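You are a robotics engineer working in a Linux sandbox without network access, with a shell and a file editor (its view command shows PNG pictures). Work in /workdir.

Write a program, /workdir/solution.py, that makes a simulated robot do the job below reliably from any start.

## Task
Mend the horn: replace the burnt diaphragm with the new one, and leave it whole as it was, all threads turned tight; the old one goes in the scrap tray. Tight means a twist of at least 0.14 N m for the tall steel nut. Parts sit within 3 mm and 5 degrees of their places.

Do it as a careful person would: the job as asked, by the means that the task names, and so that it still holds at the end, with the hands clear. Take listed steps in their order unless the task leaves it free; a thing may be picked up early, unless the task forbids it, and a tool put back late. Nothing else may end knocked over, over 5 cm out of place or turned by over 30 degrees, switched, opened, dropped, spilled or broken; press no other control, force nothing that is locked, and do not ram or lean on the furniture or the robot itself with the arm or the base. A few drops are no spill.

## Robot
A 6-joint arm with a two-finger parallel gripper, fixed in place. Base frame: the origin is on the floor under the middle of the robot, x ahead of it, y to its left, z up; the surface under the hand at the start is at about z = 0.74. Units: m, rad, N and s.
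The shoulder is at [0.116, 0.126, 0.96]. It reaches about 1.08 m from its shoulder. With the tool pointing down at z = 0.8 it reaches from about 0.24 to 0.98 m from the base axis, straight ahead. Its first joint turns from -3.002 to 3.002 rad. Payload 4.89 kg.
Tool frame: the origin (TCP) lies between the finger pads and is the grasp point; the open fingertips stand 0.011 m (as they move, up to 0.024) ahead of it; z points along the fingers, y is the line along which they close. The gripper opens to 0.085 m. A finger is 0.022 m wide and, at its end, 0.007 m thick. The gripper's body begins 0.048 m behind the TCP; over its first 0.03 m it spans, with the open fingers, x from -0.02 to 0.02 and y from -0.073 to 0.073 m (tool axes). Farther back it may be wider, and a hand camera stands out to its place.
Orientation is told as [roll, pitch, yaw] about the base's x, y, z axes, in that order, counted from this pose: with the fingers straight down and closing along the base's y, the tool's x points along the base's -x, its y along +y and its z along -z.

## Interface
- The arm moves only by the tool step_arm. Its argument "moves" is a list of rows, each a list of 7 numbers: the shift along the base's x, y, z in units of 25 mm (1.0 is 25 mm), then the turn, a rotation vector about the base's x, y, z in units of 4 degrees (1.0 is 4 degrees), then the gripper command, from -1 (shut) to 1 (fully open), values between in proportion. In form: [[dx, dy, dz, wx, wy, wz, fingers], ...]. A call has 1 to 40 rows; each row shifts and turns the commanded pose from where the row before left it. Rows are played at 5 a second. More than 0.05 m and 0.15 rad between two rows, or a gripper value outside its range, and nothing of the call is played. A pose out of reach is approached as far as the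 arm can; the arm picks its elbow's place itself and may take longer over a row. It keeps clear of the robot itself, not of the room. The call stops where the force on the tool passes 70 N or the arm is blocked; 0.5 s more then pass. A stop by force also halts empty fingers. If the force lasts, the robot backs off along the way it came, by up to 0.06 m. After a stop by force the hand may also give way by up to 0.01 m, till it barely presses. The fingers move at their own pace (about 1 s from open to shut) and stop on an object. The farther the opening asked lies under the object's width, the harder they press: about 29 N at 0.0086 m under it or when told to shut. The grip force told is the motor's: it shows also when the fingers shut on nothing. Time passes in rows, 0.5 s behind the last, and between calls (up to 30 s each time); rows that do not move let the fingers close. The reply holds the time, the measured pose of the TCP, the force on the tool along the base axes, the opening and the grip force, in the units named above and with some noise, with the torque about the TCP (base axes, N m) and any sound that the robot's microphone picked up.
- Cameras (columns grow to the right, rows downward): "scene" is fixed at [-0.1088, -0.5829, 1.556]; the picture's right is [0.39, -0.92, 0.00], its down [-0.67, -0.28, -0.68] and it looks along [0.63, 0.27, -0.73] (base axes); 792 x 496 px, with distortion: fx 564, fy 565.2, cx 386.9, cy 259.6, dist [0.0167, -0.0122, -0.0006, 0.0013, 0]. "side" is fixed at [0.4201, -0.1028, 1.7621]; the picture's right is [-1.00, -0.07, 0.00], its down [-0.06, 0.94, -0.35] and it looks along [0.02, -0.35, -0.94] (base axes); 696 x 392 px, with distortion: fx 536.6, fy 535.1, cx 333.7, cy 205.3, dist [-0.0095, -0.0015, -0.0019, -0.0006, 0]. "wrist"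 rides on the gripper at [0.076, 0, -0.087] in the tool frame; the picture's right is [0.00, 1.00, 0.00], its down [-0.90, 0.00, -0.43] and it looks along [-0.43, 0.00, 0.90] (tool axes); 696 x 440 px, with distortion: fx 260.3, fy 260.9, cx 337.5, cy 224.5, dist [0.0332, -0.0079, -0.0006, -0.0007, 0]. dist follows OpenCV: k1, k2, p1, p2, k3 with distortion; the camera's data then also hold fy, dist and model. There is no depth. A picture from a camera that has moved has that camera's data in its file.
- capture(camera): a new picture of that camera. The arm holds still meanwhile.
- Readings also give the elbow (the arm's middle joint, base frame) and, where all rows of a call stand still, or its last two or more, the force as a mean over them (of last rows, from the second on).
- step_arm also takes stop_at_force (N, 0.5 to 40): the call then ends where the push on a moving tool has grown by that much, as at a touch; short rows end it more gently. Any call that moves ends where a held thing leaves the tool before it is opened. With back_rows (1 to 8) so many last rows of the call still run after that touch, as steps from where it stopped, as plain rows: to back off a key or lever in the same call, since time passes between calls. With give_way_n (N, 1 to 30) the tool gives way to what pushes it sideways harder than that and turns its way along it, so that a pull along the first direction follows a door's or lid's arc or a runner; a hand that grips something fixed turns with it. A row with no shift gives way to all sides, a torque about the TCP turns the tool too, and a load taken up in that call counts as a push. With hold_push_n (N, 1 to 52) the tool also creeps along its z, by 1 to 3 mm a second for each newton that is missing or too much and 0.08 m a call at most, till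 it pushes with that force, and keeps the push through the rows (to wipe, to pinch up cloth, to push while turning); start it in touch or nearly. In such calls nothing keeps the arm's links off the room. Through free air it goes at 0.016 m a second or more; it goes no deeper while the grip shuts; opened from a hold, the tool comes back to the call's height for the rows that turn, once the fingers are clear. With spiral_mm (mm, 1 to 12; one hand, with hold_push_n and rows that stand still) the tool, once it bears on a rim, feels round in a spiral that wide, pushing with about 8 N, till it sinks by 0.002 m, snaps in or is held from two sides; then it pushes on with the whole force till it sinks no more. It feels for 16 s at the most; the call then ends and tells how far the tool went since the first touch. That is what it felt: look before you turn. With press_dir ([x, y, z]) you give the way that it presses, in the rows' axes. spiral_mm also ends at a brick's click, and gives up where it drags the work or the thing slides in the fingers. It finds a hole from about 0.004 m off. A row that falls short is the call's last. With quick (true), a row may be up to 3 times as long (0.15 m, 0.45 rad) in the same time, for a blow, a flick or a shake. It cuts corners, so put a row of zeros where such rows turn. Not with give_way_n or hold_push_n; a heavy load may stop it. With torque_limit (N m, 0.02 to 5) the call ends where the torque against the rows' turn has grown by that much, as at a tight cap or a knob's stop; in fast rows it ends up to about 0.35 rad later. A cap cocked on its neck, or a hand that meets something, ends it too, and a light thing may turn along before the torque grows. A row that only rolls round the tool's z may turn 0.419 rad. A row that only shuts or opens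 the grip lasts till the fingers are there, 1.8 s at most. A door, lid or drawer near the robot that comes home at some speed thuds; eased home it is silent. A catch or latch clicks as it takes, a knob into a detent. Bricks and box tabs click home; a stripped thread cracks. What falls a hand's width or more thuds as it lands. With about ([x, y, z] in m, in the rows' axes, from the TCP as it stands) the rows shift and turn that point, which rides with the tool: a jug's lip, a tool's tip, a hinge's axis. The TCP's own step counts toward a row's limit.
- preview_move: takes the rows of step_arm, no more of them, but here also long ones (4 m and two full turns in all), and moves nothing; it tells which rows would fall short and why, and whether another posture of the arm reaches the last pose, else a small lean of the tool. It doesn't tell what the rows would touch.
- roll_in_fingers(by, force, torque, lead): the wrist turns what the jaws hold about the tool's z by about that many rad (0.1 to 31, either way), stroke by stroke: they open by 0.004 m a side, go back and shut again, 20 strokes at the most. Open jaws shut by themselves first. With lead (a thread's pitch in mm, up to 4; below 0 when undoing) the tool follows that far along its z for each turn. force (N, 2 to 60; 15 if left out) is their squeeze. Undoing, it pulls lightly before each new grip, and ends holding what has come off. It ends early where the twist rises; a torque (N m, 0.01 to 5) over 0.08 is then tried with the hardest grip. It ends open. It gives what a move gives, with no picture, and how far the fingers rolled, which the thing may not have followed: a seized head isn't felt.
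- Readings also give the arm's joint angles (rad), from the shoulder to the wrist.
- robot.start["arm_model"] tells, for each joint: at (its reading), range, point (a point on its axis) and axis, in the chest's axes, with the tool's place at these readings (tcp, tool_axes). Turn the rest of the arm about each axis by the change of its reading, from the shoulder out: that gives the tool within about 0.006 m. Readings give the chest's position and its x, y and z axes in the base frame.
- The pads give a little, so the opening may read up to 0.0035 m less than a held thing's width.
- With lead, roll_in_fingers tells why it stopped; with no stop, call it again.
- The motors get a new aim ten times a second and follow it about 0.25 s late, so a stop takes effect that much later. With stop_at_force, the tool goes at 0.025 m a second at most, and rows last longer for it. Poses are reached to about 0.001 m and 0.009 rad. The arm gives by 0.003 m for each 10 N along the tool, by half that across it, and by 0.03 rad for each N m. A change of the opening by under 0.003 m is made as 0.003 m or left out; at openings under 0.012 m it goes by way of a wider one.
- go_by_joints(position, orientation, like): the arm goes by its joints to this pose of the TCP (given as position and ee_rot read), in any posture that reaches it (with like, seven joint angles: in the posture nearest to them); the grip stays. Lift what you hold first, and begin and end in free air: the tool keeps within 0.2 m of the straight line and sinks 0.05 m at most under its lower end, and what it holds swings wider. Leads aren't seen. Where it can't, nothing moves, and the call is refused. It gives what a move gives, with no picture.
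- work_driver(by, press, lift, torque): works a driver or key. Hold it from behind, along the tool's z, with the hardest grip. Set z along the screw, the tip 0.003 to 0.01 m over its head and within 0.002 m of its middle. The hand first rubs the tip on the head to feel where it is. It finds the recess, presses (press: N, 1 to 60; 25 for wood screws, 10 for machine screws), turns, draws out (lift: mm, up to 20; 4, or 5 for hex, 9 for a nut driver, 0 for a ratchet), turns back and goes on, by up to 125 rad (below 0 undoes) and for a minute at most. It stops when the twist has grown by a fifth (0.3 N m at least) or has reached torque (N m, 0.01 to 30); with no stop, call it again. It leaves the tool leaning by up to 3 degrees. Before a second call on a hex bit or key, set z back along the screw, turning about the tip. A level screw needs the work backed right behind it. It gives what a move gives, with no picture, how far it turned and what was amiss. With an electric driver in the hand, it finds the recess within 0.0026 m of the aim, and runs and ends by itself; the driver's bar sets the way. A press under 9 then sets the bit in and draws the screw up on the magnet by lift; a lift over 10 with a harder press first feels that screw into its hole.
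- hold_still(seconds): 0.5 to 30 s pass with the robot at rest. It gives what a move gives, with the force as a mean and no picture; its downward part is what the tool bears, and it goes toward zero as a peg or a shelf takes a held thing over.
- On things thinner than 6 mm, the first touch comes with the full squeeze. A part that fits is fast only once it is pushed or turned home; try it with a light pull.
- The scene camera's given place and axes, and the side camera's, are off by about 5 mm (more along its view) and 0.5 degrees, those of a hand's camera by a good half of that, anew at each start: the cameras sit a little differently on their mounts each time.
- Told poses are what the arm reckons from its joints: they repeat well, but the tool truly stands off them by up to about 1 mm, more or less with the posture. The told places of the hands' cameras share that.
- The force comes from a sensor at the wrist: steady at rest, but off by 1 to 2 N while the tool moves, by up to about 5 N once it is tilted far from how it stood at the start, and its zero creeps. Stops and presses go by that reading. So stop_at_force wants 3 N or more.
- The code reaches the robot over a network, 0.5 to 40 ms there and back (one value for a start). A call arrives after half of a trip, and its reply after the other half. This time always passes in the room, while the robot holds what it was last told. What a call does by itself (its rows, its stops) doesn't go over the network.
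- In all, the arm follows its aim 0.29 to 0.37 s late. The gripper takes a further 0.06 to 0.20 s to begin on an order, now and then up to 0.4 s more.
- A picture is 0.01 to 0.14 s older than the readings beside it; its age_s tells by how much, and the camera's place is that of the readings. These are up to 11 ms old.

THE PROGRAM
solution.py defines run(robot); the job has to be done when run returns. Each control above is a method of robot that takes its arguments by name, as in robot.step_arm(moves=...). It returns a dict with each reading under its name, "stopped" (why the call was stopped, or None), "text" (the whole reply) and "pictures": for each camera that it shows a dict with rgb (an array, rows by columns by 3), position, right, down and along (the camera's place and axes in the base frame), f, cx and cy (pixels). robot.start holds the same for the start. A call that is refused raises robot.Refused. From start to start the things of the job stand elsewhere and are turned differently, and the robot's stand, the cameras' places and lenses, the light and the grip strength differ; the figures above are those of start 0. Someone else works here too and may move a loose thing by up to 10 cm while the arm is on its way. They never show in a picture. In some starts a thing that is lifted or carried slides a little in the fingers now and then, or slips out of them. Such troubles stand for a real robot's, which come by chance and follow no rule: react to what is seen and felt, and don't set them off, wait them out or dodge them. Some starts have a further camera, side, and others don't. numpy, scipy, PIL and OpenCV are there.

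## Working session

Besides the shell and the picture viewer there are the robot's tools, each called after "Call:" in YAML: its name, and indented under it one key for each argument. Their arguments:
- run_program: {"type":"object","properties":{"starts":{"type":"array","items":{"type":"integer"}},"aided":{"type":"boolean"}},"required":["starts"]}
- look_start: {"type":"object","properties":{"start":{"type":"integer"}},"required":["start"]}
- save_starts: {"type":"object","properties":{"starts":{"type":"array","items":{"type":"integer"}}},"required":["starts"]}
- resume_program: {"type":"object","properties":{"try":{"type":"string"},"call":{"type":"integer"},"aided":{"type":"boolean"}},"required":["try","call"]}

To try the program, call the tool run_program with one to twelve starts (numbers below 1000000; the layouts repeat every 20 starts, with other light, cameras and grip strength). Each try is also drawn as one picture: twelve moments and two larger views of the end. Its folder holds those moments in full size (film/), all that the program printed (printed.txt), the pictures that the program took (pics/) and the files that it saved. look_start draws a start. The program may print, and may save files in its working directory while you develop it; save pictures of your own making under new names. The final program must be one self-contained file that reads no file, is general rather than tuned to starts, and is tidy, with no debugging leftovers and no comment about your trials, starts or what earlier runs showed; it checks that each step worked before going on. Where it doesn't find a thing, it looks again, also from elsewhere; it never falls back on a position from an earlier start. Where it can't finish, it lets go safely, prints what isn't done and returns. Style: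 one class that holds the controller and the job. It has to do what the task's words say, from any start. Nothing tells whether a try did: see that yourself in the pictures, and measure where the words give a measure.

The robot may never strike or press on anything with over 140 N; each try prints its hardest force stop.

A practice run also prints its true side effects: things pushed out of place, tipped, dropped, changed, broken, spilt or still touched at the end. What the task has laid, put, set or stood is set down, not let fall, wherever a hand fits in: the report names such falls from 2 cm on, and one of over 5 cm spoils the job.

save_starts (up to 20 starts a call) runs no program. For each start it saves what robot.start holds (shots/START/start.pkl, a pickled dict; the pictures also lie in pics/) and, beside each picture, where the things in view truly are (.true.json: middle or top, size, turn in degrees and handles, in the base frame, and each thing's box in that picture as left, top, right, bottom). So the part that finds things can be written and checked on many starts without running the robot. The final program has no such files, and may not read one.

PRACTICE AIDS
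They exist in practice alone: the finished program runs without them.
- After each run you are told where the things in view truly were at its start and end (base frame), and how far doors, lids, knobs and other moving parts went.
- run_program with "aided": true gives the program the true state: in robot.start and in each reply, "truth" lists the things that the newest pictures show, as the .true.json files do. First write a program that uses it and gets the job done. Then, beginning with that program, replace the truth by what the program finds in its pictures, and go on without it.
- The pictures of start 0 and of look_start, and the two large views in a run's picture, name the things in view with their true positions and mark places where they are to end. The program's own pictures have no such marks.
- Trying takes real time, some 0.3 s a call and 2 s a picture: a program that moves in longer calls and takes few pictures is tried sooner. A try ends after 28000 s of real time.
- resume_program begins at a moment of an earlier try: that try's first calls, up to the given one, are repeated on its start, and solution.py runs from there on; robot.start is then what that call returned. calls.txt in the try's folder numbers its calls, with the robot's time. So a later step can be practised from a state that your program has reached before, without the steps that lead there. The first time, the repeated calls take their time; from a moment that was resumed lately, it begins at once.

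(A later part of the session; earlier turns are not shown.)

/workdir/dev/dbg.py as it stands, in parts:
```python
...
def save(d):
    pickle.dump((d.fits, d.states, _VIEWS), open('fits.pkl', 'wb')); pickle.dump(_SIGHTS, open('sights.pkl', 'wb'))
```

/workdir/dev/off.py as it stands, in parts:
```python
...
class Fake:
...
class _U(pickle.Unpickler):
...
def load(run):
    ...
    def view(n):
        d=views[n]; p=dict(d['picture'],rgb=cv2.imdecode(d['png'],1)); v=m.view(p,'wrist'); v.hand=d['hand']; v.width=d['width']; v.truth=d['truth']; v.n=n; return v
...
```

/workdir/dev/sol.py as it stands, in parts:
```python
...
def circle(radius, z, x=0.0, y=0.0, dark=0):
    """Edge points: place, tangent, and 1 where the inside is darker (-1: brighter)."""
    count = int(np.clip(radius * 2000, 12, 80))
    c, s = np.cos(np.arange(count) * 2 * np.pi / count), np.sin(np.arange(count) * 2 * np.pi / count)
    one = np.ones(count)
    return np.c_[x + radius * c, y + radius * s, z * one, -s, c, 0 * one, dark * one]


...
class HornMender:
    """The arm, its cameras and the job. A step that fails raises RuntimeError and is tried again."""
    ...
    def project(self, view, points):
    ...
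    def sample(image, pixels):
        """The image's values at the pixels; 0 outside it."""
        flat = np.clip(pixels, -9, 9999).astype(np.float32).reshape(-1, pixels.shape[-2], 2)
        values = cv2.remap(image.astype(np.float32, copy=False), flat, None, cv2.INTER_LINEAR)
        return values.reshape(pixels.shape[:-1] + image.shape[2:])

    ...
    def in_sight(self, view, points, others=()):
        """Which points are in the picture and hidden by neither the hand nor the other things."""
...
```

Call:
run_program:
  starts: [30,31,32,33,34,35,36,37,38,39,49,55]

```text
start 30: the program ran to its end; ended at 1169 s after 635 calls; force stops 0; side effects: none; picture: runs/030_start30/film.png
truly, at the start (base frame, m): new diaphragm middle [0.526, -0.443, 0.773], turned -99.0 degrees; blue rear cover middle [0.667, -0.3, 0.864], turned -135.0 degrees; tall steel nut middle [0.697, -0.33, 0.866], turned -135.0 degrees; tall steel nut middle [0.678, -0.259, 0.866], turned -135.0 degrees; tall steel nut middle [0.627, -0.311, 0.866], turned -135.0 degrees; scrap tray top [0.402, -0.513, 0.744], turned -135.0 degrees; green spares carton middle [0.526, -0.443, 0.752], turned -124.0 degrees; scrap tray middle [0.402, -0.513, 0.751], turned -135.0 degrees; horn body middle [0.668, -0.3, 0.799], turned -135.0 degrees; black thumb nut middle [0.291, -0.585, 0.75], turned -135.0 degrees; black thumb nut middle [0.324, -0.618, 0.75], turned -135.0 degrees
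truly, at the end (base frame, m): new diaphragm middle [0.667, -0.299, 0.851], turned -135.0 degrees; blue rear cover middle [0.666, -0.299, 0.864], turned -134.0 degrees; tall steel nut middle [0.697, -0.328, 0.866], turned -26.0 degrees; tall steel nut middle [0.678, -0.258, 0.866], turned -50.0 degrees; tall steel nut middle [0.626, -0.31, 0.866], turned -32.0 degrees; burnt diaphragm middle [0.402, -0.513, 0.753], turned -159.0 degrees; scrap tray top [0.402, -0.513, 0.744], turned -135.0 degrees; horn body middle [0.667, -0.299, 0.799], turned -135.0 degrees; green spares carton middle [0.526, -0.443, 0.752], turned -124.0 degrees; horn tweeter leaflet middle [0.851, -0.563, 0.873], turned -142.0 degrees; scrap tray middle [0.402, -0.513, 0.751], turned -135.0 degrees
The horn is mended.

start 31: the program ran to its end; ended at 1203 s after 671 calls; force stops 0; side effects: none; picture: runs/030_start31/film.png
truly, at the start (base frame, m): new diaphragm middle [0.5, 0.247, 0.773], turned -64.0 degrees; blue rear cover middle [0.534, 0.41, 0.864], turned -90.0 degrees; tall steel nut middle [0.576, 0.41, 0.866], turned -90.0 degrees; tall steel nut middle [0.513, 0.447, 0.866], turned -90.0 degrees; tall steel nut middle [0.513, 0.374, 0.866], turned -90.0 degrees; scrap tray top [0.616, 0.115, 0.744], turned -90.0 degrees; horn body middle [0.534, 0.41, 0.799], turned -90.0 degrees; green spares carton middle [0.5, 0.247, 0.752], turned -89.0 degrees
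truly, at the end (base frame, m): new diaphragm middle [0.533, 0.41, 0.851], turned -90.0 degrees; blue rear cover middle [0.533, 0.41, 0.864], turned -89.0 degrees; tall steel nut middle [0.575, 0.41, 0.866], turned -82.0 degrees; tall steel nut middle [0.512, 0.446, 0.866], turned -3.0 degrees; tall steel nut middle [0.512, 0.373, 0.866], turned -30.0 degrees; scrap tray top [0.616, 0.115, 0.744], turned -90.0 degrees; horn body middle [0.533, 0.41, 0.799], turned -90.0 degrees; green spares carton middle [0.5, 0.247, 0.752], turned -89.0 degrees; scrap tray middle [0.616, 0.115, 0.751], turned -90.0 degrees; horn tweeter leaflet middle [0.861, 0.211, 0.873], turned -90.0 degrees
Trying again: the burnt diaphragm has left the fingers
The horn is mended.

start 32: the program ran to its end; ended at 1264 s after 691 calls; force stops 0; side effects: none; picture: runs/030_start32/film.png
truly, at the start (base frame, m): new diaphragm middle [0.549, -0.384, 0.773], turned -108.0 degrees; blue rear cover middle [0.667, -0.3, 0.864], turned -135.0 degrees; tall steel nut middle [0.697, -0.33, 0.866], turned -135.0 degrees; tall steel nut middle [0.678, -0.259, 0.866], turned -135.0 degrees; tall steel nut middle [0.627, -0.311, 0.866], turned -135.0 degrees; scrap tray top [0.508, -0.563, 0.744], turned -134.0 degrees; green spares carton middle [0.549, -0.384, 0.752], turned -133.0 degrees; scrap tray middle [0.508, -0.563, 0.751], turned -134.0 degrees; black thumb nut middle [0.291, -0.585, 0.75], turned -135.0 degrees; black thumb nut middle [0.324, -0.618, 0.75], turned -135.0 degrees; horn body middle [0.668, -0.3, 0.799], turned -135.0 degrees; blue relay middle [0.363, -0.649, 0.753], turned -143.0 degrees; rubber pad middle [0.252, -0.648, 0.762], turned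 -135.0 degrees; horn tweeter leaflet middle [0.708, -0.647, 0.873], turned -145.0 degrees; clamp disc middle [0.313, -0.709, 0.762], turned -135.0 degrees; disc rest middle [0.282, -0.678, 0.75], turned -135.0 degrees
truly, at the end (base frame, m): new diaphragm middle [0.666, -0.299, 0.851], turned -135.0 degrees; blue rear cover middle [0.666, -0.299, 0.864], turned -135.0 degrees; tall steel nut middle [0.696, -0.329, 0.866], turned -91.0 degrees; tall steel nut middle [0.678, -0.259, 0.866], turned -87.0 degrees; tall steel nut middle [0.626, -0.31, 0.866], turned -96.0 degrees; burnt diaphragm middle [0.509, -0.563, 0.753], turned -152.0 degrees; scrap tray top [0.508, -0.563, 0.744], turned -134.0 degrees; horn body middle [0.667, -0.299, 0.799], turned -135.0 degrees; green spares carton middle [0.549, -0.384, 0.752], turned -133.0 degrees; horn tweeter leaflet middle [0.708, -0.647, 0.873], turned -145.0 degrees; scrap tray middle [0.508, -0.563, 0.751], turned -134.0 degrees
The horn is mended.

start 33: the program ran to its end; ended at 1223 s after 669 calls; force stops 0; side effects: none; picture: runs/030_start33/film.png
truly, at the start (base frame, m): new diaphragm middle [0.582, 0.113, 0.773], turned -71.0 degrees; blue rear cover middle [0.584, 0.26, 0.864], turned -90.0 degrees; tall steel nut middle [0.626, 0.26, 0.866], turned -90.0 degrees; tall steel nut middle [0.563, 0.297, 0.866], turned -90.0 degrees; tall steel nut middle [0.563, 0.224, 0.866], turned -90.0 degrees; scrap tray top [0.554, -0.06, 0.744], turned -103.0 degrees; horn body middle [0.584, 0.26, 0.799], turned -90.0 degrees
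truly, at the end (base frame, m): new diaphragm middle [0.584, 0.258, 0.851], turned -89.0 degrees; blue rear cover middle [0.584, 0.259, 0.864], turned -90.0 degrees; tall steel nut middle [0.626, 0.259, 0.866], turned -169.0 degrees; tall steel nut middle [0.563, 0.295, 0.866], turned 2.0 degrees; tall steel nut middle [0.563, 0.222, 0.866], turned -49.0 degrees; burnt diaphragm middle [0.555, -0.062, 0.753], turned -113.0 degrees; scrap tray top [0.554, -0.06, 0.744], turned -103.0 degrees; horn body middle [0.584, 0.259, 0.799], turned -90.0 degrees; green spares carton middle [0.582, 0.113, 0.752], turned -96.0 degrees; horn tweeter leaflet middle [0.86, 0.062, 0.873], turned -94.0 degrees; scrap tray middle [0.554, -0.06, 0.751], turned -103.0 degrees
Trying again: the fingers met something on their way to nut 2
The horn is mended.

start 34: the program ran to its end; ended at 1122 s after 628 calls; force stops 0; side effects: none; picture: runs/030_start34/film.png
truly, at the start (base frame, m): new diaphragm middle [0.529, -0.379, 0.773], turned -87.0 degrees; blue rear cover middle [0.667, -0.3, 0.864], turned -135.0 degrees; tall steel nut middle [0.697, -0.33, 0.866], turned -135.0 degrees; tall steel nut middle [0.678, -0.259, 0.866], turned -135.0 degrees; tall steel nut middle [0.627, -0.311, 0.866], turned -135.0 degrees; scrap tray top [0.434, -0.522, 0.744], turned -116.0 degrees; horn body middle [0.667, -0.3, 0.799], turned -135.0 degrees; green spares carton middle [0.529, -0.379, 0.752], turned -112.0 degrees
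truly, at the end (base frame, m): new diaphragm middle [0.667, -0.299, 0.851], turned -135.0 degrees; blue rear cover middle [0.666, -0.299, 0.864], turned -135.0 degrees; tall steel nut middle [0.696, -0.329, 0.866], turned -50.0 degrees; tall steel nut middle [0.678, -0.259, 0.866], turned -49.0 degrees; tall steel nut middle [0.626, -0.31, 0.866], turned -98.0 degrees; burnt diaphragm middle [0.435, -0.523, 0.753], turned -156.0 degrees; scrap tray top [0.434, -0.522, 0.744], turned -116.0 degrees; horn body middle [0.667, -0.3, 0.799], turned -135.0 degrees; green spares carton middle [0.529, -0.379, 0.752], turned -112.0 degrees; horn tweeter leaflet middle [0.724, -0.629, 0.873], turned -138.0 degrees; scrap tray middle [0.434, -0.522, 0.751], turned -116.0 degrees
The horn is mended.

start 35: the program ran to its end; ended at 1139 s after 642 calls; force stops 0; side effects: none; picture: runs/030_start35/film.png
truly, at the start (base frame, m): new diaphragm middle [0.497, 0.1, 0.773], turned -68.0 degrees; blue rear cover middle [0.534, 0.26, 0.864], turned -90.0 degrees; tall steel nut middle [0.576, 0.26, 0.866], turned -90.0 degrees; tall steel nut middle [0.513, 0.296, 0.866], turned -90.0 degrees; tall steel nut middle [0.513, 0.224, 0.866], turned -90.0 degrees; scrap tray top [0.631, 0.039, 0.744], turned -81.0 degrees; horn body middle [0.534, 0.26, 0.799], turned -90.0 degrees; green spares carton middle [0.497, 0.1, 0.752], turned -93.0 degrees; scrap tray middle [0.631, 0.039, 0.751], turned -81.0 degrees; horn tweeter leaflet middle [0.849, 0.131, 0.873], turned -93.0 degrees
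truly, at the end (base frame, m): new diaphragm middle [0.534, 0.26, 0.851], turned -90.0 degrees; blue rear cover middle [0.534, 0.259, 0.864], turned -90.0 degrees; tall steel nut middle [0.576, 0.26, 0.866], turned 2.0 degrees; tall steel nut middle [0.513, 0.296, 0.866], turned 8.0 degrees; tall steel nut middle [0.513, 0.224, 0.866], turned 3.0 degrees; burnt diaphragm middle [0.632, 0.039, 0.753], turned -100.0 degrees; scrap tray top [0.631, 0.039, 0.744], turned -81.0 degrees; horn body middle [0.534, 0.26, 0.799], turned -90.0 degrees; green spares carton middle [0.497, 0.1, 0.752], turned -93.0 degrees; scrap tray middle [0.631, 0.039, 0.751], turned -81.0 degrees; horn tweeter leaflet middle [0.849, 0.131, 0.873], turned -93.0 degrees
The horn is mended.

start 36: the program ran to its end; ended at 1326 s after 711 calls; force stops 0; side effects: none; picture: runs/030_start36/film.png
truly, at the start (base frame, m): new diaphragm middle [0.45, -0.399, 0.773], turned -116.0 degrees; blue rear cover middle [0.597, -0.3, 0.864], turned -135.0 degrees; tall steel nut middle [0.626, -0.33, 0.866], turned -135.0 degrees; tall steel nut middle [0.608, -0.259, 0.866], turned -135.0 degrees; tall steel nut middle [0.556, -0.311, 0.866], turned -135.0 degrees; scrap tray top [0.327, -0.465, 0.744], turned -130.0 degrees; horn body middle [0.597, -0.3, 0.799], turned -135.0 degrees
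truly, at the end (base frame, m): new diaphragm middle [0.597, -0.3, 0.851], turned -135.0 degrees; blue rear cover middle [0.597, -0.3, 0.864], turned -135.0 degrees; tall steel nut middle [0.627, -0.33, 0.866], turned -56.0 degrees; tall steel nut middle [0.608, -0.259, 0.866], turned -93.0 degrees; tall steel nut middle [0.557, -0.311, 0.866], turned -11.0 degrees; burnt diaphragm middle [0.335, -0.473, 0.753], turned -165.0 degrees; scrap tray top [0.327, -0.465, 0.744], turned -130.0 degrees; horn body middle [0.597, -0.3, 0.799], turned -135.0 degrees; green spares carton middle [0.45, -0.399, 0.752], turned -141.0 degrees; scrap tray middle [0.327, -0.465, 0.751], turned -130.0 degrees; horn tweeter leaflet middle [0.655, -0.677, 0.873], turned -133.0 degrees
Trying again: nut 3 has left the fingers
Trying again: nut 3 has left the fingers
The horn is mended.

start 37: the program ran to its end; ended at 1418 s after 755 calls; force stops 0; side effects: none; picture: runs/030_start37/film.png
truly, at the start (base frame, m): new diaphragm middle [0.484, 0.055, 0.773], turned -35.0 degrees; blue rear cover middle [0.534, 0.21, 0.864], turned -90.0 degrees; tall steel nut middle [0.576, 0.21, 0.866], turned -90.0 degrees; tall steel nut middle [0.513, 0.247, 0.866], turned -90.0 degrees; tall steel nut middle [0.513, 0.174, 0.866], turned -90.0 degrees; scrap tray top [0.448, -0.109, 0.744], turned -115.0 degrees; horn tweeter leaflet middle [0.799, 0.022, 0.873], turned -108.0 degrees; horn body middle [0.534, 0.21, 0.799], turned -90.0 degrees; green spares carton middle [0.484, 0.055, 0.752], turned -60.0 degrees; scrap tray middle [0.448, -0.109, 0.751], turned -115.0 degrees
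truly, at the end (base frame, m): new diaphragm middle [0.534, 0.211, 0.851], turned -90.0 degrees; blue rear cover middle [0.534, 0.212, 0.864], turned -90.0 degrees; tall steel nut middle [0.576, 0.211, 0.866], turned -47.0 degrees; tall steel nut middle [0.513, 0.248, 0.866], turned -42.0 degrees; tall steel nut middle [0.513, 0.175, 0.866], turned -53.0 degrees; burnt diaphragm middle [0.449, -0.11, 0.753], turned 55.0 degrees; scrap tray top [0.449, -0.11, 0.744], turned -115.0 degrees; horn body middle [0.534, 0.211, 0.799], turned -90.0 degrees; green spares carton middle [0.485, 0.056, 0.752], turned -59.0 degrees; horn tweeter leaflet middle [0.799, 0.022, 0.873], turned -108.0 degrees; scrap tray middle [0.449, -0.11, 0.751], turned -115.0 degrees
Trying again: the burnt diaphragm has left the fingers
Trying again: the fingers met something on their way to the burnt diaphragm
Trying again: the fingers met something on their way to the burnt diaphragm
The horn is mended.

start 38: the program ran to its end; ended at 1189 s after 641 calls; force stops 0; side effects: none; picture: runs/030_start38/film.png
truly, at the start (base frame, m): new diaphragm middle [0.689, -0.347, 0.773], turned -146.0 degrees; blue rear cover middle [0.773, -0.194, 0.864], turned -135.0 degrees; tall steel nut middle [0.803, -0.224, 0.866], turned -135.0 degrees; tall steel nut middle [0.784, -0.153, 0.866], turned -135.0 degrees; tall steel nut middle [0.733, -0.205, 0.866], turned -135.0 degrees; scrap tray top [0.506, -0.365, 0.744], turned -142.0 degrees; rubber pad middle [0.358, -0.542, 0.762], turned -135.0 degrees; ring transformer middle [0.293, -0.611, 0.755], turned -135.0 degrees; black thumb nut middle [0.397, -0.479, 0.75], turned -135.0 degrees; clamp disc middle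 [0.418, -0.603, 0.762], turned -135.0 degrees; disc rest middle [0.388, -0.572, 0.75], turned -135.0 degrees; black thumb nut middle [0.43, -0.512, 0.75], turned -135.0 degrees; wing nut middle [0.349, -0.668, 0.748], turned -105.0 degrees; blue relay middle [0.469, -0.543, 0.753], turned -143.0 degrees
truly, at the end (base frame, m): new diaphragm middle [0.774, -0.193, 0.851], turned -135.0 degrees; blue rear cover middle [0.774, -0.193, 0.864], turned -136.0 degrees; tall steel nut middle [0.804, -0.223, 0.866], turned -83.0 degrees; tall steel nut middle [0.785, -0.153, 0.866], turned -79.0 degrees; tall steel nut middle [0.733, -0.204, 0.866], turned -61.0 degrees; burnt diaphragm middle [0.507, -0.365, 0.753], turned -142.0 degrees; scrap tray top [0.506, -0.365, 0.744], turned -142.0 degrees; horn body middle [0.774, -0.194, 0.799], turned -135.0 degrees; green spares carton middle [0.689, -0.347, 0.752], turned -171.0 degrees; horn tweeter leaflet middle [0.944, -0.464, 0.873], turned -134.0 degrees; scrap tray middle [0.506, -0.365, 0.751], turned -142.0 degrees
The horn is mended.

start 39: the program ran to its end; ended at 1146 s after 624 calls; force stops 0; side effects: none; picture: runs/030_start39/film.png
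truly, at the start (base frame, m): new diaphragm middle [0.655, -0.336, 0.773], turned -87.0 degrees; blue rear cover middle [0.809, -0.229, 0.864], turned -135.0 degrees; tall steel nut middle [0.839, -0.259, 0.866], turned -135.0 degrees; tall steel nut middle [0.82, -0.189, 0.866], turned -135.0 degrees; tall steel nut middle [0.768, -0.24, 0.866], turned -135.0 degrees; scrap tray top [0.601, -0.537, 0.744], turned -135.0 degrees; rubber pad middle [0.393, -0.577, 0.762], turned -135.0 degrees; black thumb nut middle [0.432, -0.514, 0.75], turned -135.0 degrees; ring transformer middle [0.328, -0.646, 0.755], turned -135.0 degrees; black thumb nut middle [0.465, -0.547, 0.75], turned -135.0 degrees; disc rest middle [0.424, -0.607, 0.75], turned -135.0 degrees; clamp disc middle [0.454, -0.638, 0.762], turned -135.0 degrees; blue relay middle [0.505, -0.578, 0.753], turned -143.0 degrees; wing nut middle [0.385, -0.703, 0.748], turned -105.0 degrees; scrap tray middle [0.601, -0.537, 0.751], turned -135.0 degrees
truly, at the end (base frame, m): new diaphragm middle [0.81, -0.23, 0.851], turned -135.0 degrees; blue rear cover middle [0.81, -0.229, 0.864], turned -135.0 degrees; tall steel nut middle [0.839, -0.259, 0.866], turned -40.0 degrees; tall steel nut middle [0.82, -0.189, 0.866], turned -80.0 degrees; tall steel nut middle [0.769, -0.24, 0.866], turned -43.0 degrees; burnt diaphragm middle [0.601, -0.539, 0.753], turned -145.0 degrees; scrap tray top [0.601, -0.537, 0.744], turned -135.0 degrees; horn body middle [0.81, -0.229, 0.799], turned -135.0 degrees; green spares carton middle [0.655, -0.336, 0.752], turned -112.0 degrees; horn tweeter leaflet middle [0.888, -0.553, 0.873], turned -127.0 degrees
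The horn is mended.

start 49: the program ran to its end; ended at 811 s after 594 calls; force stops 0; side effects: none; picture: runs/030_start49/film.png
truly, at the start (base frame, m): new diaphragm middle [0.589, 0.083, 0.773], turned -49.0 degrees; blue rear cover middle [0.584, 0.26, 0.864], turned -90.0 degrees; tall steel nut middle [0.626, 0.26, 0.866], turned -90.0 degrees; tall steel nut middle [0.563, 0.296, 0.866], turned -90.0 degrees; tall steel nut middle [0.563, 0.224, 0.866], turned -90.0 degrees; scrap tray top [0.469, -0.066, 0.744], turned -107.0 degrees; horn body middle [0.584, 0.26, 0.799], turned -90.0 degrees; green spares carton middle [0.589, 0.083, 0.752], turned -74.0 degrees; horn tweeter leaflet middle [0.879, 0.176, 0.873], turned -76.0 degrees; scrap tray middle [0.469, -0.066, 0.751], turned -107.0 degrees
truly, at the end (base frame, m): new diaphragm middle [0.589, 0.083, 0.773], turned -49.0 degrees; blue rear cover middle [0.584, 0.26, 0.864], turned -90.0 degrees; tall steel nut middle [0.626, 0.26, 0.866], turned -90.0 degrees; tall steel nut middle [0.563, 0.296, 0.866], turned -90.0 degrees; tall steel nut middle [0.563, 0.224, 0.866], turned -90.0 degrees; scrap tray top [0.469, -0.066, 0.744], turned -107.0 degrees; scrap tray middle [0.469, -0.066, 0.751], turned -107.0 degrees; black thumb nut middle [0.519, -0.208, 0.75], turned -90.0 degrees; black thumb nut middle [0.566, -0.208, 0.75], turned -90.0 degrees; blue relay middle [0.616, -0.202, 0.753], turned -98.0 degrees; green spares carton middle [0.589, 0.083, 0.752], turned -74.0 degrees; rubber pad middle [0.536, -0.28, 0.762], turned -90.0 degrees; clamp disc middle [0.622, -0.28, 0.762], turned -90.0 degrees; disc rest middle [0.579, -0.28, 0.75], turned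 -90.0 degrees; ring transformer middle [0.539, -0.375, 0.755], turned -90.0 degrees; wing nut middle [0.619, -0.375, 0.748], turned -60.0 degrees
Trying again: the scrap tray is nowhere to be seen
Trying again: the scrap tray is nowhere to be seen
Trying again: the scrap tray is nowhere to be seen
Trying again: the scrap tray is nowhere to be seen
Trying again: the scrap tray is nowhere to be seen
Trying again: the scrap tray is nowhere to be seen
Trying again: the scrap tray is nowhere to be seen
Trying again: the scrap tray is nowhere to be seen
Trying again: the scrap tray is nowhere to be seen
Trying again: the scrap tray is nowhere to be seen
Trying again: the scrap tray is nowhere to be seen
Trying again: the scrap tray is nowhere to be seen
Trying again: the scrap tray is nowhere to be seen
Trying again: the scrap tray is nowhere to be seen
Trying again: the scrap tray is nowhere to be seen
Stopped: the scrap tray is nowhere to be seen. Not done: finding the scrap tray, taking off nut 1, taking off nut 2, taking off nut 3, taking off the cover, taking off the damping ring, scrapping the burnt diaphragm, putting on the new diaphragm, putting on the damping ring, putting on the cover, screwing on nut 1, screwing on nut 2, screwing on nut 3, checking nut 1, checking nut 2, checking nut 3

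start 55: the program ran to its end; ended at 1285 s after 694 calls; force stops 0; side effects: none; picture: runs/030_start55/film.png
truly, at the start (base frame, m): new diaphragm middle [0.497, 0.1, 0.773], turned -68.0 degrees; blue rear cover middle [0.534, 0.26, 0.864], turned -90.0 degrees; tall steel nut middle [0.576, 0.26, 0.866], turned -90.0 degrees; tall steel nut middle [0.513, 0.297, 0.866], turned -90.0 degrees; tall steel nut middle [0.513, 0.224, 0.866], turned -90.0 degrees; scrap tray top [0.631, 0.039, 0.744], turned -81.0 degrees; blue relay middle [0.566, -0.202, 0.753], turned -98.0 degrees; black thumb nut middle [0.516, -0.208, 0.75], turned -90.0 degrees; black thumb nut middle [0.469, -0.208, 0.75], turned -90.0 degrees; clamp disc middle [0.572, -0.28, 0.762], turned -90.0 degrees; rubber pad middle [0.486, -0.28, 0.762], turned -90.0 degrees; disc rest middle [0.529, -0.28, 0.75], turned -90.0 degrees; ring transformer middle [0.489, -0.375, 0.755], turned -90.0 degrees; wing nut middle [0.569, -0.375, 0.748], turned -60.0 degrees; scrap tray middle [0.631, 0.039, 0.751], turned -81.0 degrees
truly, at the end (base frame, m): new diaphragm middle [0.533, 0.259, 0.851], turned -89.0 degrees; blue rear cover middle [0.533, 0.259, 0.864], turned -90.0 degrees; tall steel nut middle [0.575, 0.26, 0.866], turned -161.0 degrees; tall steel nut middle [0.512, 0.296, 0.866], turned 18.0 degrees; tall steel nut middle [0.513, 0.223, 0.866], turned -1.0 degrees; burnt diaphragm middle [0.632, 0.038, 0.753], turned -100.0 degrees; scrap tray top [0.631, 0.039, 0.744], turned -81.0 degrees; horn body middle [0.533, 0.26, 0.799], turned -90.0 degrees; green spares carton middle [0.497, 0.1, 0.752], turned -93.0 degrees; scrap tray middle [0.631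, 0.039, 0.751], turned -81.0 degrees; horn tweeter leaflet middle [0.849, 0.131, 0.873], turned -93.0 degrees
The horn is mended.
```

View /workdir/runs/030_start31/film.png

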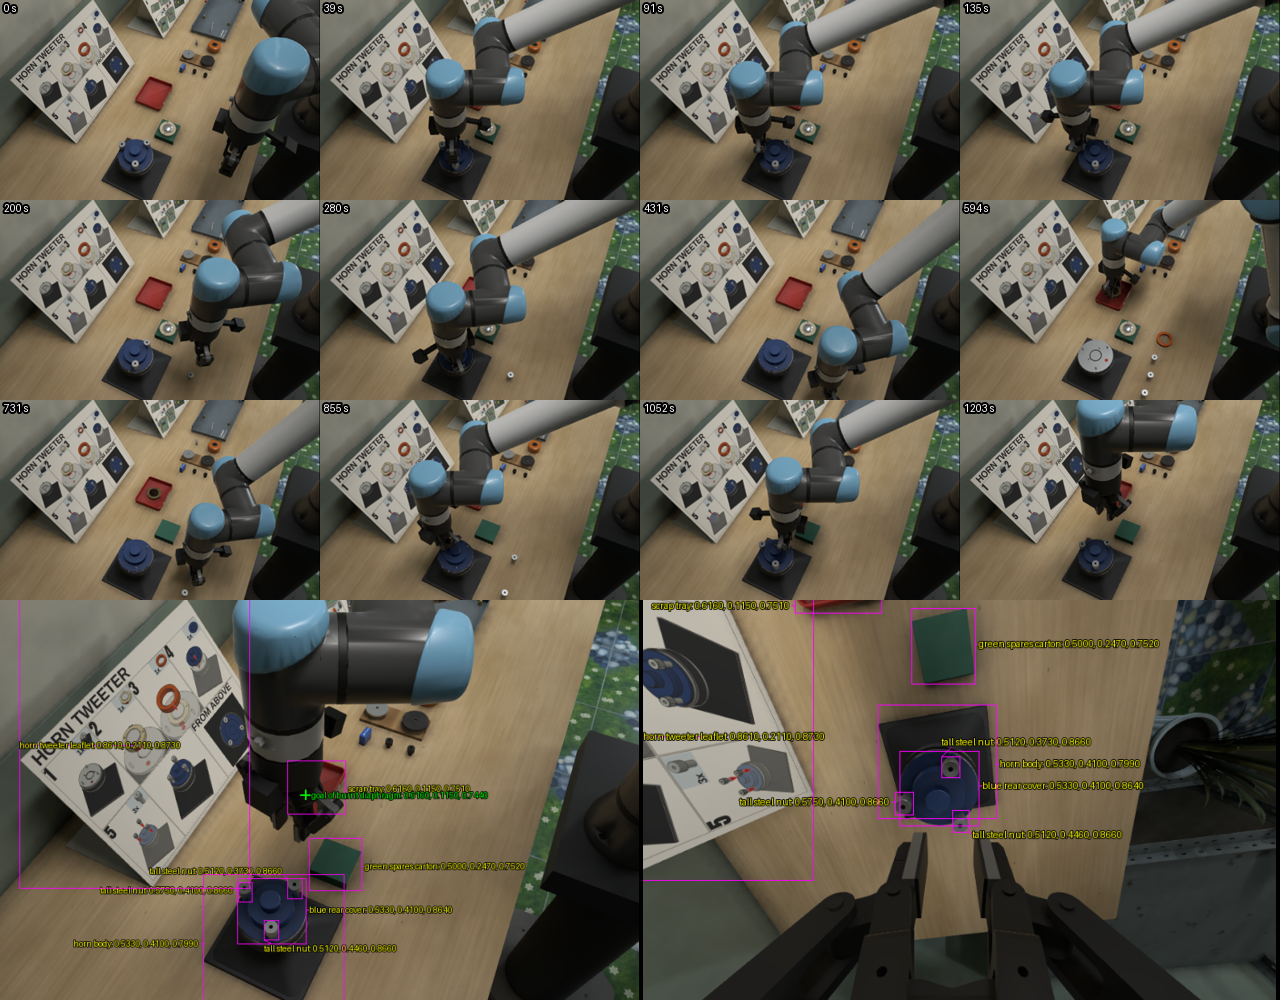

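```bash
cd /workdir; ls runs/030_start49/pics | grep png | sort -n | head -40 | tr '\n' ' '; python - <<'E'
from PIL import Image, ImageDraw
import glob
fs=sorted(glob.glob('runs/030_start49/pics/*.png'),key=lambda f:int(f.split('/')[-1].split('_')[0]))
fs=fs[:2]+fs[16:20]
W,H=464,293
im=Image.new('RGB',(W*3,H*2))
for k,f in enumerate(fs):
    p=Image.open(f).resize((W,H)); ImageDraw.Draw(p).text((4,4),f.split('/')[-1],fill='yellow'); im.paste(p,(k%3*W,k//3*H))
im.save('dev/a.png')
E
```

```text
000_scene.png 000_side.png 000_wrist.png 003_wrist.png 008_wrist.png 011_wrist.png 015_wrist.png 025_wrist.png 029_wrist.png 032_wrist.png 040_wrist.png 043_wrist.png 047_wrist.png 054_wrist.png 057_wrist.png 061_wrist.png 065_wrist.png 068_wrist.png 070_wrist.png 074_wrist.png 075_scene.png 077_wrist.png 081_wrist.png 082_scene.png 084_wrist.png 088_wrist.png 089_scene.png 091_wrist.png 095_wrist.png 096_scene.png 098_wrist.png 102_wrist.png 103_scene.png 105_wrist.png 107_wrist.png 110_wrist.png 112_wrist.png 115_wrist.png 116_scene.png 118_wrist.png 
```

View /workdir/dev/a.png

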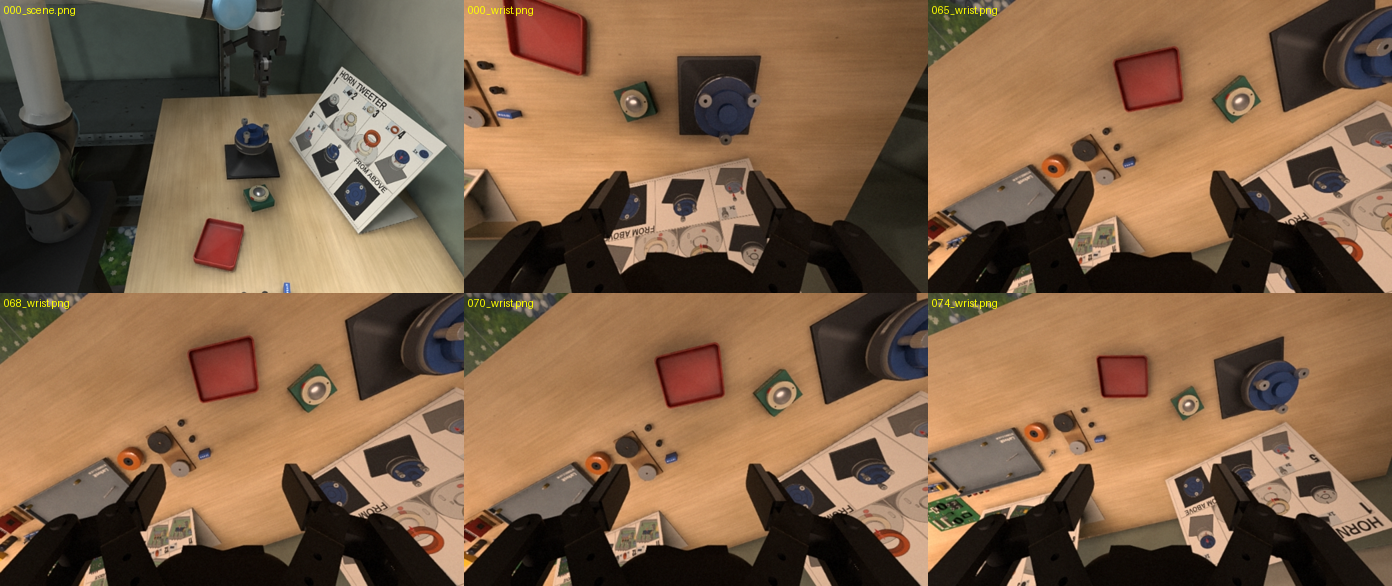

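```bash
cd /workdir; ls shots | tr '\n' ' '; ls shots/9 shots/9/pics
```

```text
0 1 10 11 12 13 14 15 16 17 18 19 2 3 4 5 6 7 8 9 shots/9:
pics
start.pkl

shots/9/pics:
000_scene.json
000_scene.png
000_scene.true.json
000_side.json
000_side.png
000_side.true.json
000_wrist.json
000_wrist.png
000_wrist.true.json
```

Call:
save_starts:
  starts: [1000,1001,1002,1003,1004,1005,1006,1007,1008,1009,1010,1011,1012,1013,1014,1015,1016,1017,1018,49]

```text
shots/1000: start.pkl, pics/000_scene.true.json, pics/000_wrist.true.json, pics/000_side.true.json
shots/1001: start.pkl, pics/000_scene.true.json, pics/000_wrist.true.json, pics/000_side.true.json
shots/1002: start.pkl, pics/000_scene.true.json, pics/000_wrist.true.json, pics/000_side.true.json
shots/1003: start.pkl, pics/000_scene.true.json, pics/000_wrist.true.json, pics/000_side.true.json
shots/1004: start.pkl, pics/000_scene.true.json, pics/000_wrist.true.json, pics/000_side.true.json
shots/1005: start.pkl, pics/000_scene.true.json, pics/000_wrist.true.json, pics/000_side.true.json
shots/1006: start.pkl, pics/000_scene.true.json, pics/000_wrist.true.json, pics/000_side.true.json
shots/1007: start.pkl, pics/000_scene.true.json, pics/000_wrist.true.json, pics/000_side.true.json
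shots/1008: start.pkl, pics/000_scene.true.json, pics/000_wrist.true.json, pics/000_side.true.json
shots/1009: start.pkl, pics/000_scene.true.json, pics/000_wrist.true.json, pics/000_side.true.json
shots/1010: start.pkl, pics/000_scene.true.json, pics/000_wrist.true.json, pics/000_side.true.json
shots/1011: start.pkl, pics/000_scene.true.json, pics/000_wrist.true.json, pics/000_side.true.json
shots/1012: start.pkl, pics/000_scene.true.json, pics/000_wrist.true.json, pics/000_side.true.json
shots/1013: start.pkl, pics/000_scene.true.json, pics/000_wrist.true.json, pics/000_side.true.json
shots/1014: start.pkl, pics/000_scene.true.json, pics/000_wrist.true.json, pics/000_side.true.json
shots/1015: start.pkl, pics/000_scene.true.json, pics/000_wrist.true.json, pics/000_side.true.json
shots/1016: start.pkl, pics/000_scene.true.json, pics/000_wrist.true.json, pics/000_side.true.json
shots/1017: start.pkl, pics/000_scene.true.json, pics/000_wrist.true.json, pics/000_side.true.json
shots/1018: start.pkl, pics/000_scene.true.json, pics/000_wrist.true.json, pics/000_side.true.json
shots/49: start.pkl, pics/000_scene.true.json, pics/000_wrist.true.json, pics/000_side.true.json
```

Call:
save_starts:
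  starts: [1019,1020,1021,1022,1023,1024,1025,1026,1027,1028,1029,1030,1031,1032,1033,1034,1035,1036,1037,1038]

```text
shots/1019: start.pkl, pics/000_scene.true.json, pics/000_wrist.true.json, pics/000_side.true.json
shots/1020: start.pkl, pics/000_scene.true.json, pics/000_wrist.true.json, pics/000_side.true.json
shots/1021: start.pkl, pics/000_scene.true.json, pics/000_wrist.true.json, pics/000_side.true.json
shots/1022: start.pkl, pics/000_scene.true.json, pics/000_wrist.true.json, pics/000_side.true.json
shots/1023: start.pkl, pics/000_scene.true.json, pics/000_wrist.true.json, pics/000_side.true.json
shots/1024: start.pkl, pics/000_scene.true.json, pics/000_wrist.true.json, pics/000_side.true.json
shots/1025: start.pkl, pics/000_scene.true.json, pics/000_wrist.true.json, pics/000_side.true.json
shots/1026: start.pkl, pics/000_scene.true.json, pics/000_wrist.true.json, pics/000_side.true.json
shots/1027: start.pkl, pics/000_scene.true.json, pics/000_wrist.true.json, pics/000_side.true.json
shots/1028: start.pkl, pics/000_scene.true.json, pics/000_wrist.true.json, pics/000_side.true.json
shots/1029: start.pkl, pics/000_scene.true.json, pics/000_wrist.true.json, pics/000_side.true.json
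shots/1030: start.pkl, pics/000_scene.true.json, pics/000_wrist.true.json, pics/000_side.true.json
shots/1031: start.pkl, pics/000_scene.true.json, pics/000_wrist.true.json, pics/000_side.true.json
shots/1032: start.pkl, pics/000_scene.true.json, pics/000_wrist.true.json, pics/000_side.true.json
shots/1033: start.pkl, pics/000_scene.true.json, pics/000_wrist.true.json, pics/000_side.true.json
shots/1034: start.pkl, pics/000_scene.true.json, pics/000_wrist.true.json, pics/000_side.true.json
shots/1035: start.pkl, pics/000_scene.true.json, pics/000_wrist.true.json, pics/000_side.true.json
shots/1036: start.pkl, pics/000_scene.true.json, pics/000_wrist.true.json, pics/000_side.true.json
shots/1037: start.pkl, pics/000_scene.true.json, pics/000_wrist.true.json, pics/000_side.true.json
shots/1038: start.pkl, pics/000_scene.true.json, pics/000_wrist.true.json, pics/000_side.true.json
```

Call:
save_starts:
  starts: [1039,1040,1041,1042,1043,1044,1045,1046,1047,1048,1049,1050,1051,1052,1053,1054,1055,1056,1057,1058]

```text
shots/1039: start.pkl, pics/000_scene.true.json, pics/000_wrist.true.json, pics/000_side.true.json
shots/1040: start.pkl, pics/000_scene.true.json, pics/000_wrist.true.json, pics/000_side.true.json
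shots/1041: start.pkl, pics/000_scene.true.json, pics/000_wrist.true.json, pics/000_side.true.json
shots/1042: start.pkl, pics/000_scene.true.json, pics/000_wrist.true.json, pics/000_side.true.json
shots/1043: start.pkl, pics/000_scene.true.json, pics/000_wrist.true.json, pics/000_side.true.json
shots/1044: start.pkl, pics/000_scene.true.json, pics/000_wrist.true.json, pics/000_side.true.json
shots/1045: start.pkl, pics/000_scene.true.json, pics/000_wrist.true.json, pics/000_side.true.json
shots/1046: start.pkl, pics/000_scene.true.json, pics/000_wrist.true.json, pics/000_side.true.json
shots/1047: start.pkl, pics/000_scene.true.json, pics/000_wrist.true.json, pics/000_side.true.json
shots/1048: start.pkl, pics/000_scene.true.json, pics/000_wrist.true.json, pics/000_side.true.json
shots/1049: start.pkl, pics/000_scene.true.json, pics/000_wrist.true.json, pics/000_side.true.json
shots/1050: start.pkl, pics/000_scene.true.json, pics/000_wrist.true.json, pics/000_side.true.json
shots/1051: start.pkl, pics/000_scene.true.json, pics/000_wrist.true.json, pics/000_side.true.json
shots/1052: start.pkl, pics/000_scene.true.json, pics/000_wrist.true.json, pics/000_side.true.json
shots/1053: start.pkl, pics/000_scene.true.json, pics/000_wrist.true.json, pics/000_side.true.json
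shots/1054: start.pkl, pics/000_scene.true.json, pics/000_wrist.true.json, pics/000_side.true.json
shots/1055: start.pkl, pics/000_scene.true.json, pics/000_wrist.true.json, pics/000_side.true.json
shots/1056: start.pkl, pics/000_scene.true.json, pics/000_wrist.true.json, pics/000_side.true.json
shots/1057: start.pkl, pics/000_scene.true.json, pics/000_wrist.true.json, pics/000_side.true.json
shots/1058: start.pkl, pics/000_scene.true.json, pics/000_wrist.true.json, pics/000_side.true.json
```

Call:
save_starts:
  starts: [1059,1060,1061,1062,1063,1064,1065,1066,1067,1068,1069,1070,1071,1072,1073,1074,1075,1076,1077,1078]

```text
shots/1059: start.pkl, pics/000_scene.true.json, pics/000_wrist.true.json, pics/000_side.true.json
shots/1060: start.pkl, pics/000_scene.true.json, pics/000_wrist.true.json, pics/000_side.true.json
shots/1061: start.pkl, pics/000_scene.true.json, pics/000_wrist.true.json, pics/000_side.true.json
shots/1062: start.pkl, pics/000_scene.true.json, pics/000_wrist.true.json, pics/000_side.true.json
shots/1063: start.pkl, pics/000_scene.true.json, pics/000_wrist.true.json, pics/000_side.true.json
shots/1064: start.pkl, pics/000_scene.true.json, pics/000_wrist.true.json, pics/000_side.true.json
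shots/1065: start.pkl, pics/000_scene.true.json, pics/000_wrist.true.json, pics/000_side.true.json
shots/1066: start.pkl, pics/000_scene.true.json, pics/000_wrist.true.json, pics/000_side.true.json
shots/1067: start.pkl, pics/000_scene.true.json, pics/000_wrist.true.json, pics/000_side.true.json
shots/1068: start.pkl, pics/000_scene.true.json, pics/000_wrist.true.json, pics/000_side.true.json
shots/1069: start.pkl, pics/000_scene.true.json, pics/000_wrist.true.json, pics/000_side.true.json
shots/1070: start.pkl, pics/000_scene.true.json, pics/000_wrist.true.json, pics/000_side.true.json
shots/1071: start.pkl, pics/000_scene.true.json, pics/000_wrist.true.json, pics/000_side.true.json
shots/1072: start.pkl, pics/000_scene.true.json, pics/000_wrist.true.json, pics/000_side.true.json
shots/1073: start.pkl, pics/000_scene.true.json, pics/000_wrist.true.json, pics/000_side.true.json
shots/1074: start.pkl, pics/000_scene.true.json, pics/000_wrist.true.json, pics/000_side.true.json
shots/1075: start.pkl, pics/000_scene.true.json, pics/000_wrist.true.json, pics/000_side.true.json
shots/1076: start.pkl, pics/000_scene.true.json, pics/000_wrist.true.json, pics/000_side.true.json
shots/1077: start.pkl, pics/000_scene.true.json, pics/000_wrist.true.json, pics/000_side.true.json
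shots/1078: start.pkl, pics/000_scene.true.json, pics/000_wrist.true.json, pics/000_side.true.json
```

```bash
cd /workdir; cat > dev/t19.py <<'E'
# colour cast over starts
from off import *
import os
rows=[]
for n in sorted(int(d) for d in os.listdir('shots')):
    st=pickle.load(open(f'shots/{n}/start.pkl','rb')); m=HornMender(Fake(n))
    for cam,p in st['pictures'].items():
        rgb=p['rgb'].astype(np.float32); logs=np.log(cv2.GaussianBlur(rgb,(0,0),0.8)+6); red=logs[...,0]-logs[...,1]; blue=logs[...,2]-logs[...,1]
        m.mount=np.eye(4); v=m.view(p,cam)
        T=json.load(open(f'shots/{n}/pics/000_{cam}.true.json')); T=T if isinstance(T,list) else T.get('things',T)
        h=[t for t in T if 'cover' in t['name']]
        if not h: continue
        pts=circle(0.14,0.74,*h[0]['centre'][:2])[:,:3]; pts=pts[m.in_sight(v,pts)]
        if len(pts)<20: continue
        px=m.project(v,pts); w=[np.median(m.sample(a,px)) for a in (red,blue,rgb[...,1])]
        bright=logs[...,1]>np.median(logs[...,1])
        rows.append((n,cam,*w,np.median(red[bright]),np.median(blue[bright])))
pickle.dump(rows,open('/tmp/rows.pkl','wb'))
for cam in ('wrist','scene','side'):
    a=np.array([r[2:] for r in rows if r[1]==cam]); ns=[r[0] for r in rows if r[1]==cam]
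    print(cam,len(a)); print(np.percentile(a,[0,5,25,50,75,95,100],axis=0).T.round(2))
    print(' warm',[(ns[k],*a[k,:2].round(2).tolist()) for k in np.argsort(-a[:,0])[:6]]); print(' cold',[(ns[k],*a[k,:2].round(2).tolist()) for k in np.argsort(a[:,0])[:4]])
    print(' blue',[(ns[k],*a[k,:3].round(2).tolist()) for k in np.r_[np.argsort(a[:,1])[:3],np.argsort(a[:,1])[-3:]]])
    print(' bright-median minus wood',np.percentile(a[:,3:]-a[:,:2],[0,5,50,95,100],axis=0).T.round(2).tolist())
E
python dev/t19.py
```

```text
wrist 94
[[  0.02   0.06   0.08   0.11   0.14   0.17   0.2 ]
 [ -0.33  -0.29  -0.25  -0.22  -0.2   -0.16  -0.12]
 [ 33.9   96.81 124.58 138.59 151.94 167.93 187.48]
 [  0.01   0.06   0.09   0.12   0.14   0.17   0.19]
 [ -0.33  -0.3   -0.25  -0.23  -0.21  -0.17  -0.15]]
 warm [(1077, 0.20000000298023224, -0.28999999165534973), (1032, 0.1899999976158142, -0.27000001072883606), (1060, 0.17000000178813934, -0.33000001311302185), (1014, 0.17000000178813934, -0.25999999046325684), (1019, 0.17000000178813934, -0.28999999165534973), (1028, 0.17000000178813934, -0.3199999928474426)]
 cold [(1005, 0.019999999552965164, -0.11999999731779099), (1036, 0.029999999329447746, -0.1599999964237213), (1042, 0.03999999910593033, -0.17000000178813934), (1003, 0.05999999865889549, -0.1599999964237213)]
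 blue [(1060, 0.17000000178813934, -0.33000001311302185, 123.0199966430664), (1028, 0.17000000178813934, -0.3199999928474426, 120.98999786376953), (1066, 0.14000000059604645, -0.3100000023841858, 125.3499984741211), (1013, 0.07000000029802322, -0.14000000059604645, 116.80999755859375), (1058, 0.05999999865889549, -0.14000000059604645, 134.39999389648438), (1005, 0.019999999552965164, -0.11999999731779099, 75.26000213623047)]
 bright-median minus wood [[-0.07, -0.0, 0.0, 0.01, 0.09], [-0.1, -0.03, -0.0, 0.01, 0.02]]
scene 100
[[ -0.07   0.06   0.1    0.12   0.15   0.17   0.21]
 [ -0.33  -0.29  -0.26  -0.24  -0.2   -0.17  -0.07]
 [ 45.03 104.93 125.48 136.79 151.56 172.3  224.88]
 [ -0.01   0.01   0.06   0.1    0.12   0.16   0.2 ]
 [ -0.31  -0.27  -0.23  -0.2   -0.16  -0.09  -0.05]]
 warm [(1055, 0.20999999344348907, -0.30000001192092896), (1070, 0.20000000298023224, -0.3199999928474426), (1053, 0.1899999976158142, -0.25999999046325684), (1045, 0.18000000715255737, -0.2800000011920929), (1050, 0.18000000715255737, -0.25), (1032, 0.17000000178813934, -0.30000001192092896)]
 cold [(1012, -0.07000000029802322, -0.07000000029802322), (1001, 0.03999999910593033, -0.18000000715255737), (1003, 0.03999999910593033, -0.17000000178813934), (10, 0.03999999910593033, -0.17000000178813934)]
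 blue [(1060, 0.15000000596046448, -0.33000001311302185, 105.66999816894531), (1028, 0.17000000178813934, -0.33000001311302185, 93.95999908447266), (1070, 0.20000000298023224, -0.3199999928474426, 139.3300018310547), (19, 0.09000000357627869, -0.1599999964237213, 134.1199951171875), (1063, 0.07999999821186066, -0.15000000596046448, 198.10000610351562), (1012, -0.07000000029802322, -0.07000000029802322, 45.029998779296875)]
 bright-median minus wood [[-0.11, -0.11, -0.01, 0.0, 0.09], [-0.03, -0.0, 0.01, 0.14, 0.16]]
side 100
[[ -0.02   0.08   0.1    0.12   0.14   0.19   0.23]
 [ -0.32  -0.29  -0.25  -0.23  -0.19  -0.14  -0.1 ]
 [ 95.83 117.22 135.97 148.36 158.93 178.01 200.49]
 [ -0.05   0.03   0.09   0.11   0.14   0.17   0.22]
 [ -0.3   -0.28  -0.24  -0.22  -0.18  -0.09  -0.05]]
 warm [(1019, 0.23000000417232513, -0.30000001192092896), (3, 0.20000000298023224, -0.27000001072883606), (1070, 0.1899999976158142, -0.3199999928474426), (1050, 0.1899999976158142, -0.25999999046325684), (1026, 0.1899999976158142, -0.25999999046325684), (1055, 0.1899999976158142, -0.2800000011920929)]
 cold [(17, -0.019999999552965164, -0.12999999523162842), (1043, 0.05000000074505806, -0.23000000417232513), (10, 0.05999999865889549, -0.17000000178813934), (1013, 0.07000000029802322, -0.15000000596046448)]
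 blue [(1070, 0.1899999976158142, -0.3199999928474426, 134.77000427246094), (1032, 0.17000000178813934, -0.3100000023841858, 161.02999877929688), (1028, 0.17000000178813934, -0.30000001192092896, 95.83000183105469), (1063, 0.07999999821186066, -0.14000000059604645, 166.27000427246094), (17, -0.019999999552965164, -0.12999999523162842, 137.75999450683594), (1044, 0.10000000149011612, -0.10000000149011612, 132.52000427246094)]
 bright-median minus wood [[-0.1, -0.07, -0.0, 0.0, 0.01], [-0.01, -0.0, 0.01, 0.09, 0.15]]
```

```bash
cd /workdir; python - <<'E'
import pickle,glob,cv2,numpy as np,re
rows=pickle.load(open('/tmp/rows.pkl','rb')); print([np.round(r[2:],2).tolist() for r in rows if r[0]==49])
def wood(f):
    rgb=cv2.imread(f)[...,::-1].astype(np.float32); logs=np.log(cv2.GaussianBlur(rgb,(0,0),0.8)+6); red=logs[...,0]-logs[...,1]; blue=logs[...,2]-logs[...,1]
    b=logs[...,1]>np.median(logs[...,1]); return round(float(np.median(red[b])),2),round(float(np.median(blue[b])),2),int(np.median(rgb[...,1][b]))
print('saved 49',wood('shots/49/pics/000_wrist.png'),'pkl equal',np.array_equal(pickle.load(open('shots/49/start.pkl','rb'))['pictures']['wrist']['rgb'],cv2.imread('shots/49/pics/000_wrist.png')[...,::-1]))
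out=[]
for d in sorted(glob.glob('runs/02[4-9]_start*')+glob.glob('runs/03*_start*')):
    n=int(d.split('start')[1]); s=f'shots/{n}/pics/000_wrist.png'
    fs=sorted(glob.glob(d+'/pics/*wrist.png'))
    out.append((d[5:],wood(fs[0]),wood(fs[1]) if len(fs)>1 else None,wood(s) if glob.glob(s) else None))
for o in out[::2]+out[-2:-1]: print(*o)
E
```

```text
[[0.14000000059604645, -0.25999999046325684, 129.5500030517578, 0.11999999731779099, -0.23999999463558197], [0.11999999731779099, -0.25, 136.66000366210938, 0.11999999731779099, -0.25]]
saved 49 (0.31, -0.38, 127) pkl equal True
024_start0 (0.14, -0.23, 123) (0.15, -0.23, 149) (0.14, -0.23, 123)
024_start18 (0.14, -0.23, 144) (0.14, -0.24, 128) (0.14, -0.23, 144)
024_start3 (0.08, -0.2, 118) (0.08, -0.2, 146) (0.08, -0.2, 118)
025_start10 (0.13, -0.22, 146) (0.14, -0.22, 140) (0.13, -0.22, 146)
025_start14 (0.11, -0.23, 114) (0.12, -0.23, 154) (0.11, -0.23, 114)
025_start2 (0.07, -0.2, 163) (0.07, -0.2, 165) (0.07, -0.2, 163)
026_start20 (0.15, -0.29, 156) (0.15, -0.28, 147) None
026_start22 (0.14, -0.19, 116) (0.14, -0.19, 110) None
026_start24 (0.17, -0.24, 113) (0.18, -0.25, 116) None
026_start26 (0.13, -0.26, 165) (0.13, -0.28, 140) None
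026_start28 (0.09, -0.18, 148) (0.1, -0.19, 139) None
027_start29 (0.18, -0.29, 110) (0.18, -0.29, 135) None
029_start0 (0.14, -0.23, 123) (0.15, -0.23, 149) (0.14, -0.23, 123)
029_start18 (0.14, -0.23, 144) (0.14, -0.24, 128) (0.14, -0.23, 144)
029_start7 (0.13, -0.24, 142) (0.12, -0.24, 151) (0.13, -0.24, 142)
030_start30 (0.1, -0.23, 145) (0.1, -0.23, 141) None
030_start32 (0.09, -0.23, 154) (0.09, -0.23, 136) None
030_start34 (0.06, -0.17, 131) (0.06, -0.16, 147) None
030_start36 (0.15, -0.26, 120) (0.15, -0.26, 171) None
030_start38 (0.12, -0.23, 160) (0.13, -0.24, 158) None
030_start49 (0.31, -0.38, 127) (0.31, -0.38, 138) (0.31, -0.38, 127)
030_start49 (0.31, -0.38, 127) (0.31, -0.38, 138) (0.31, -0.38, 127)
```

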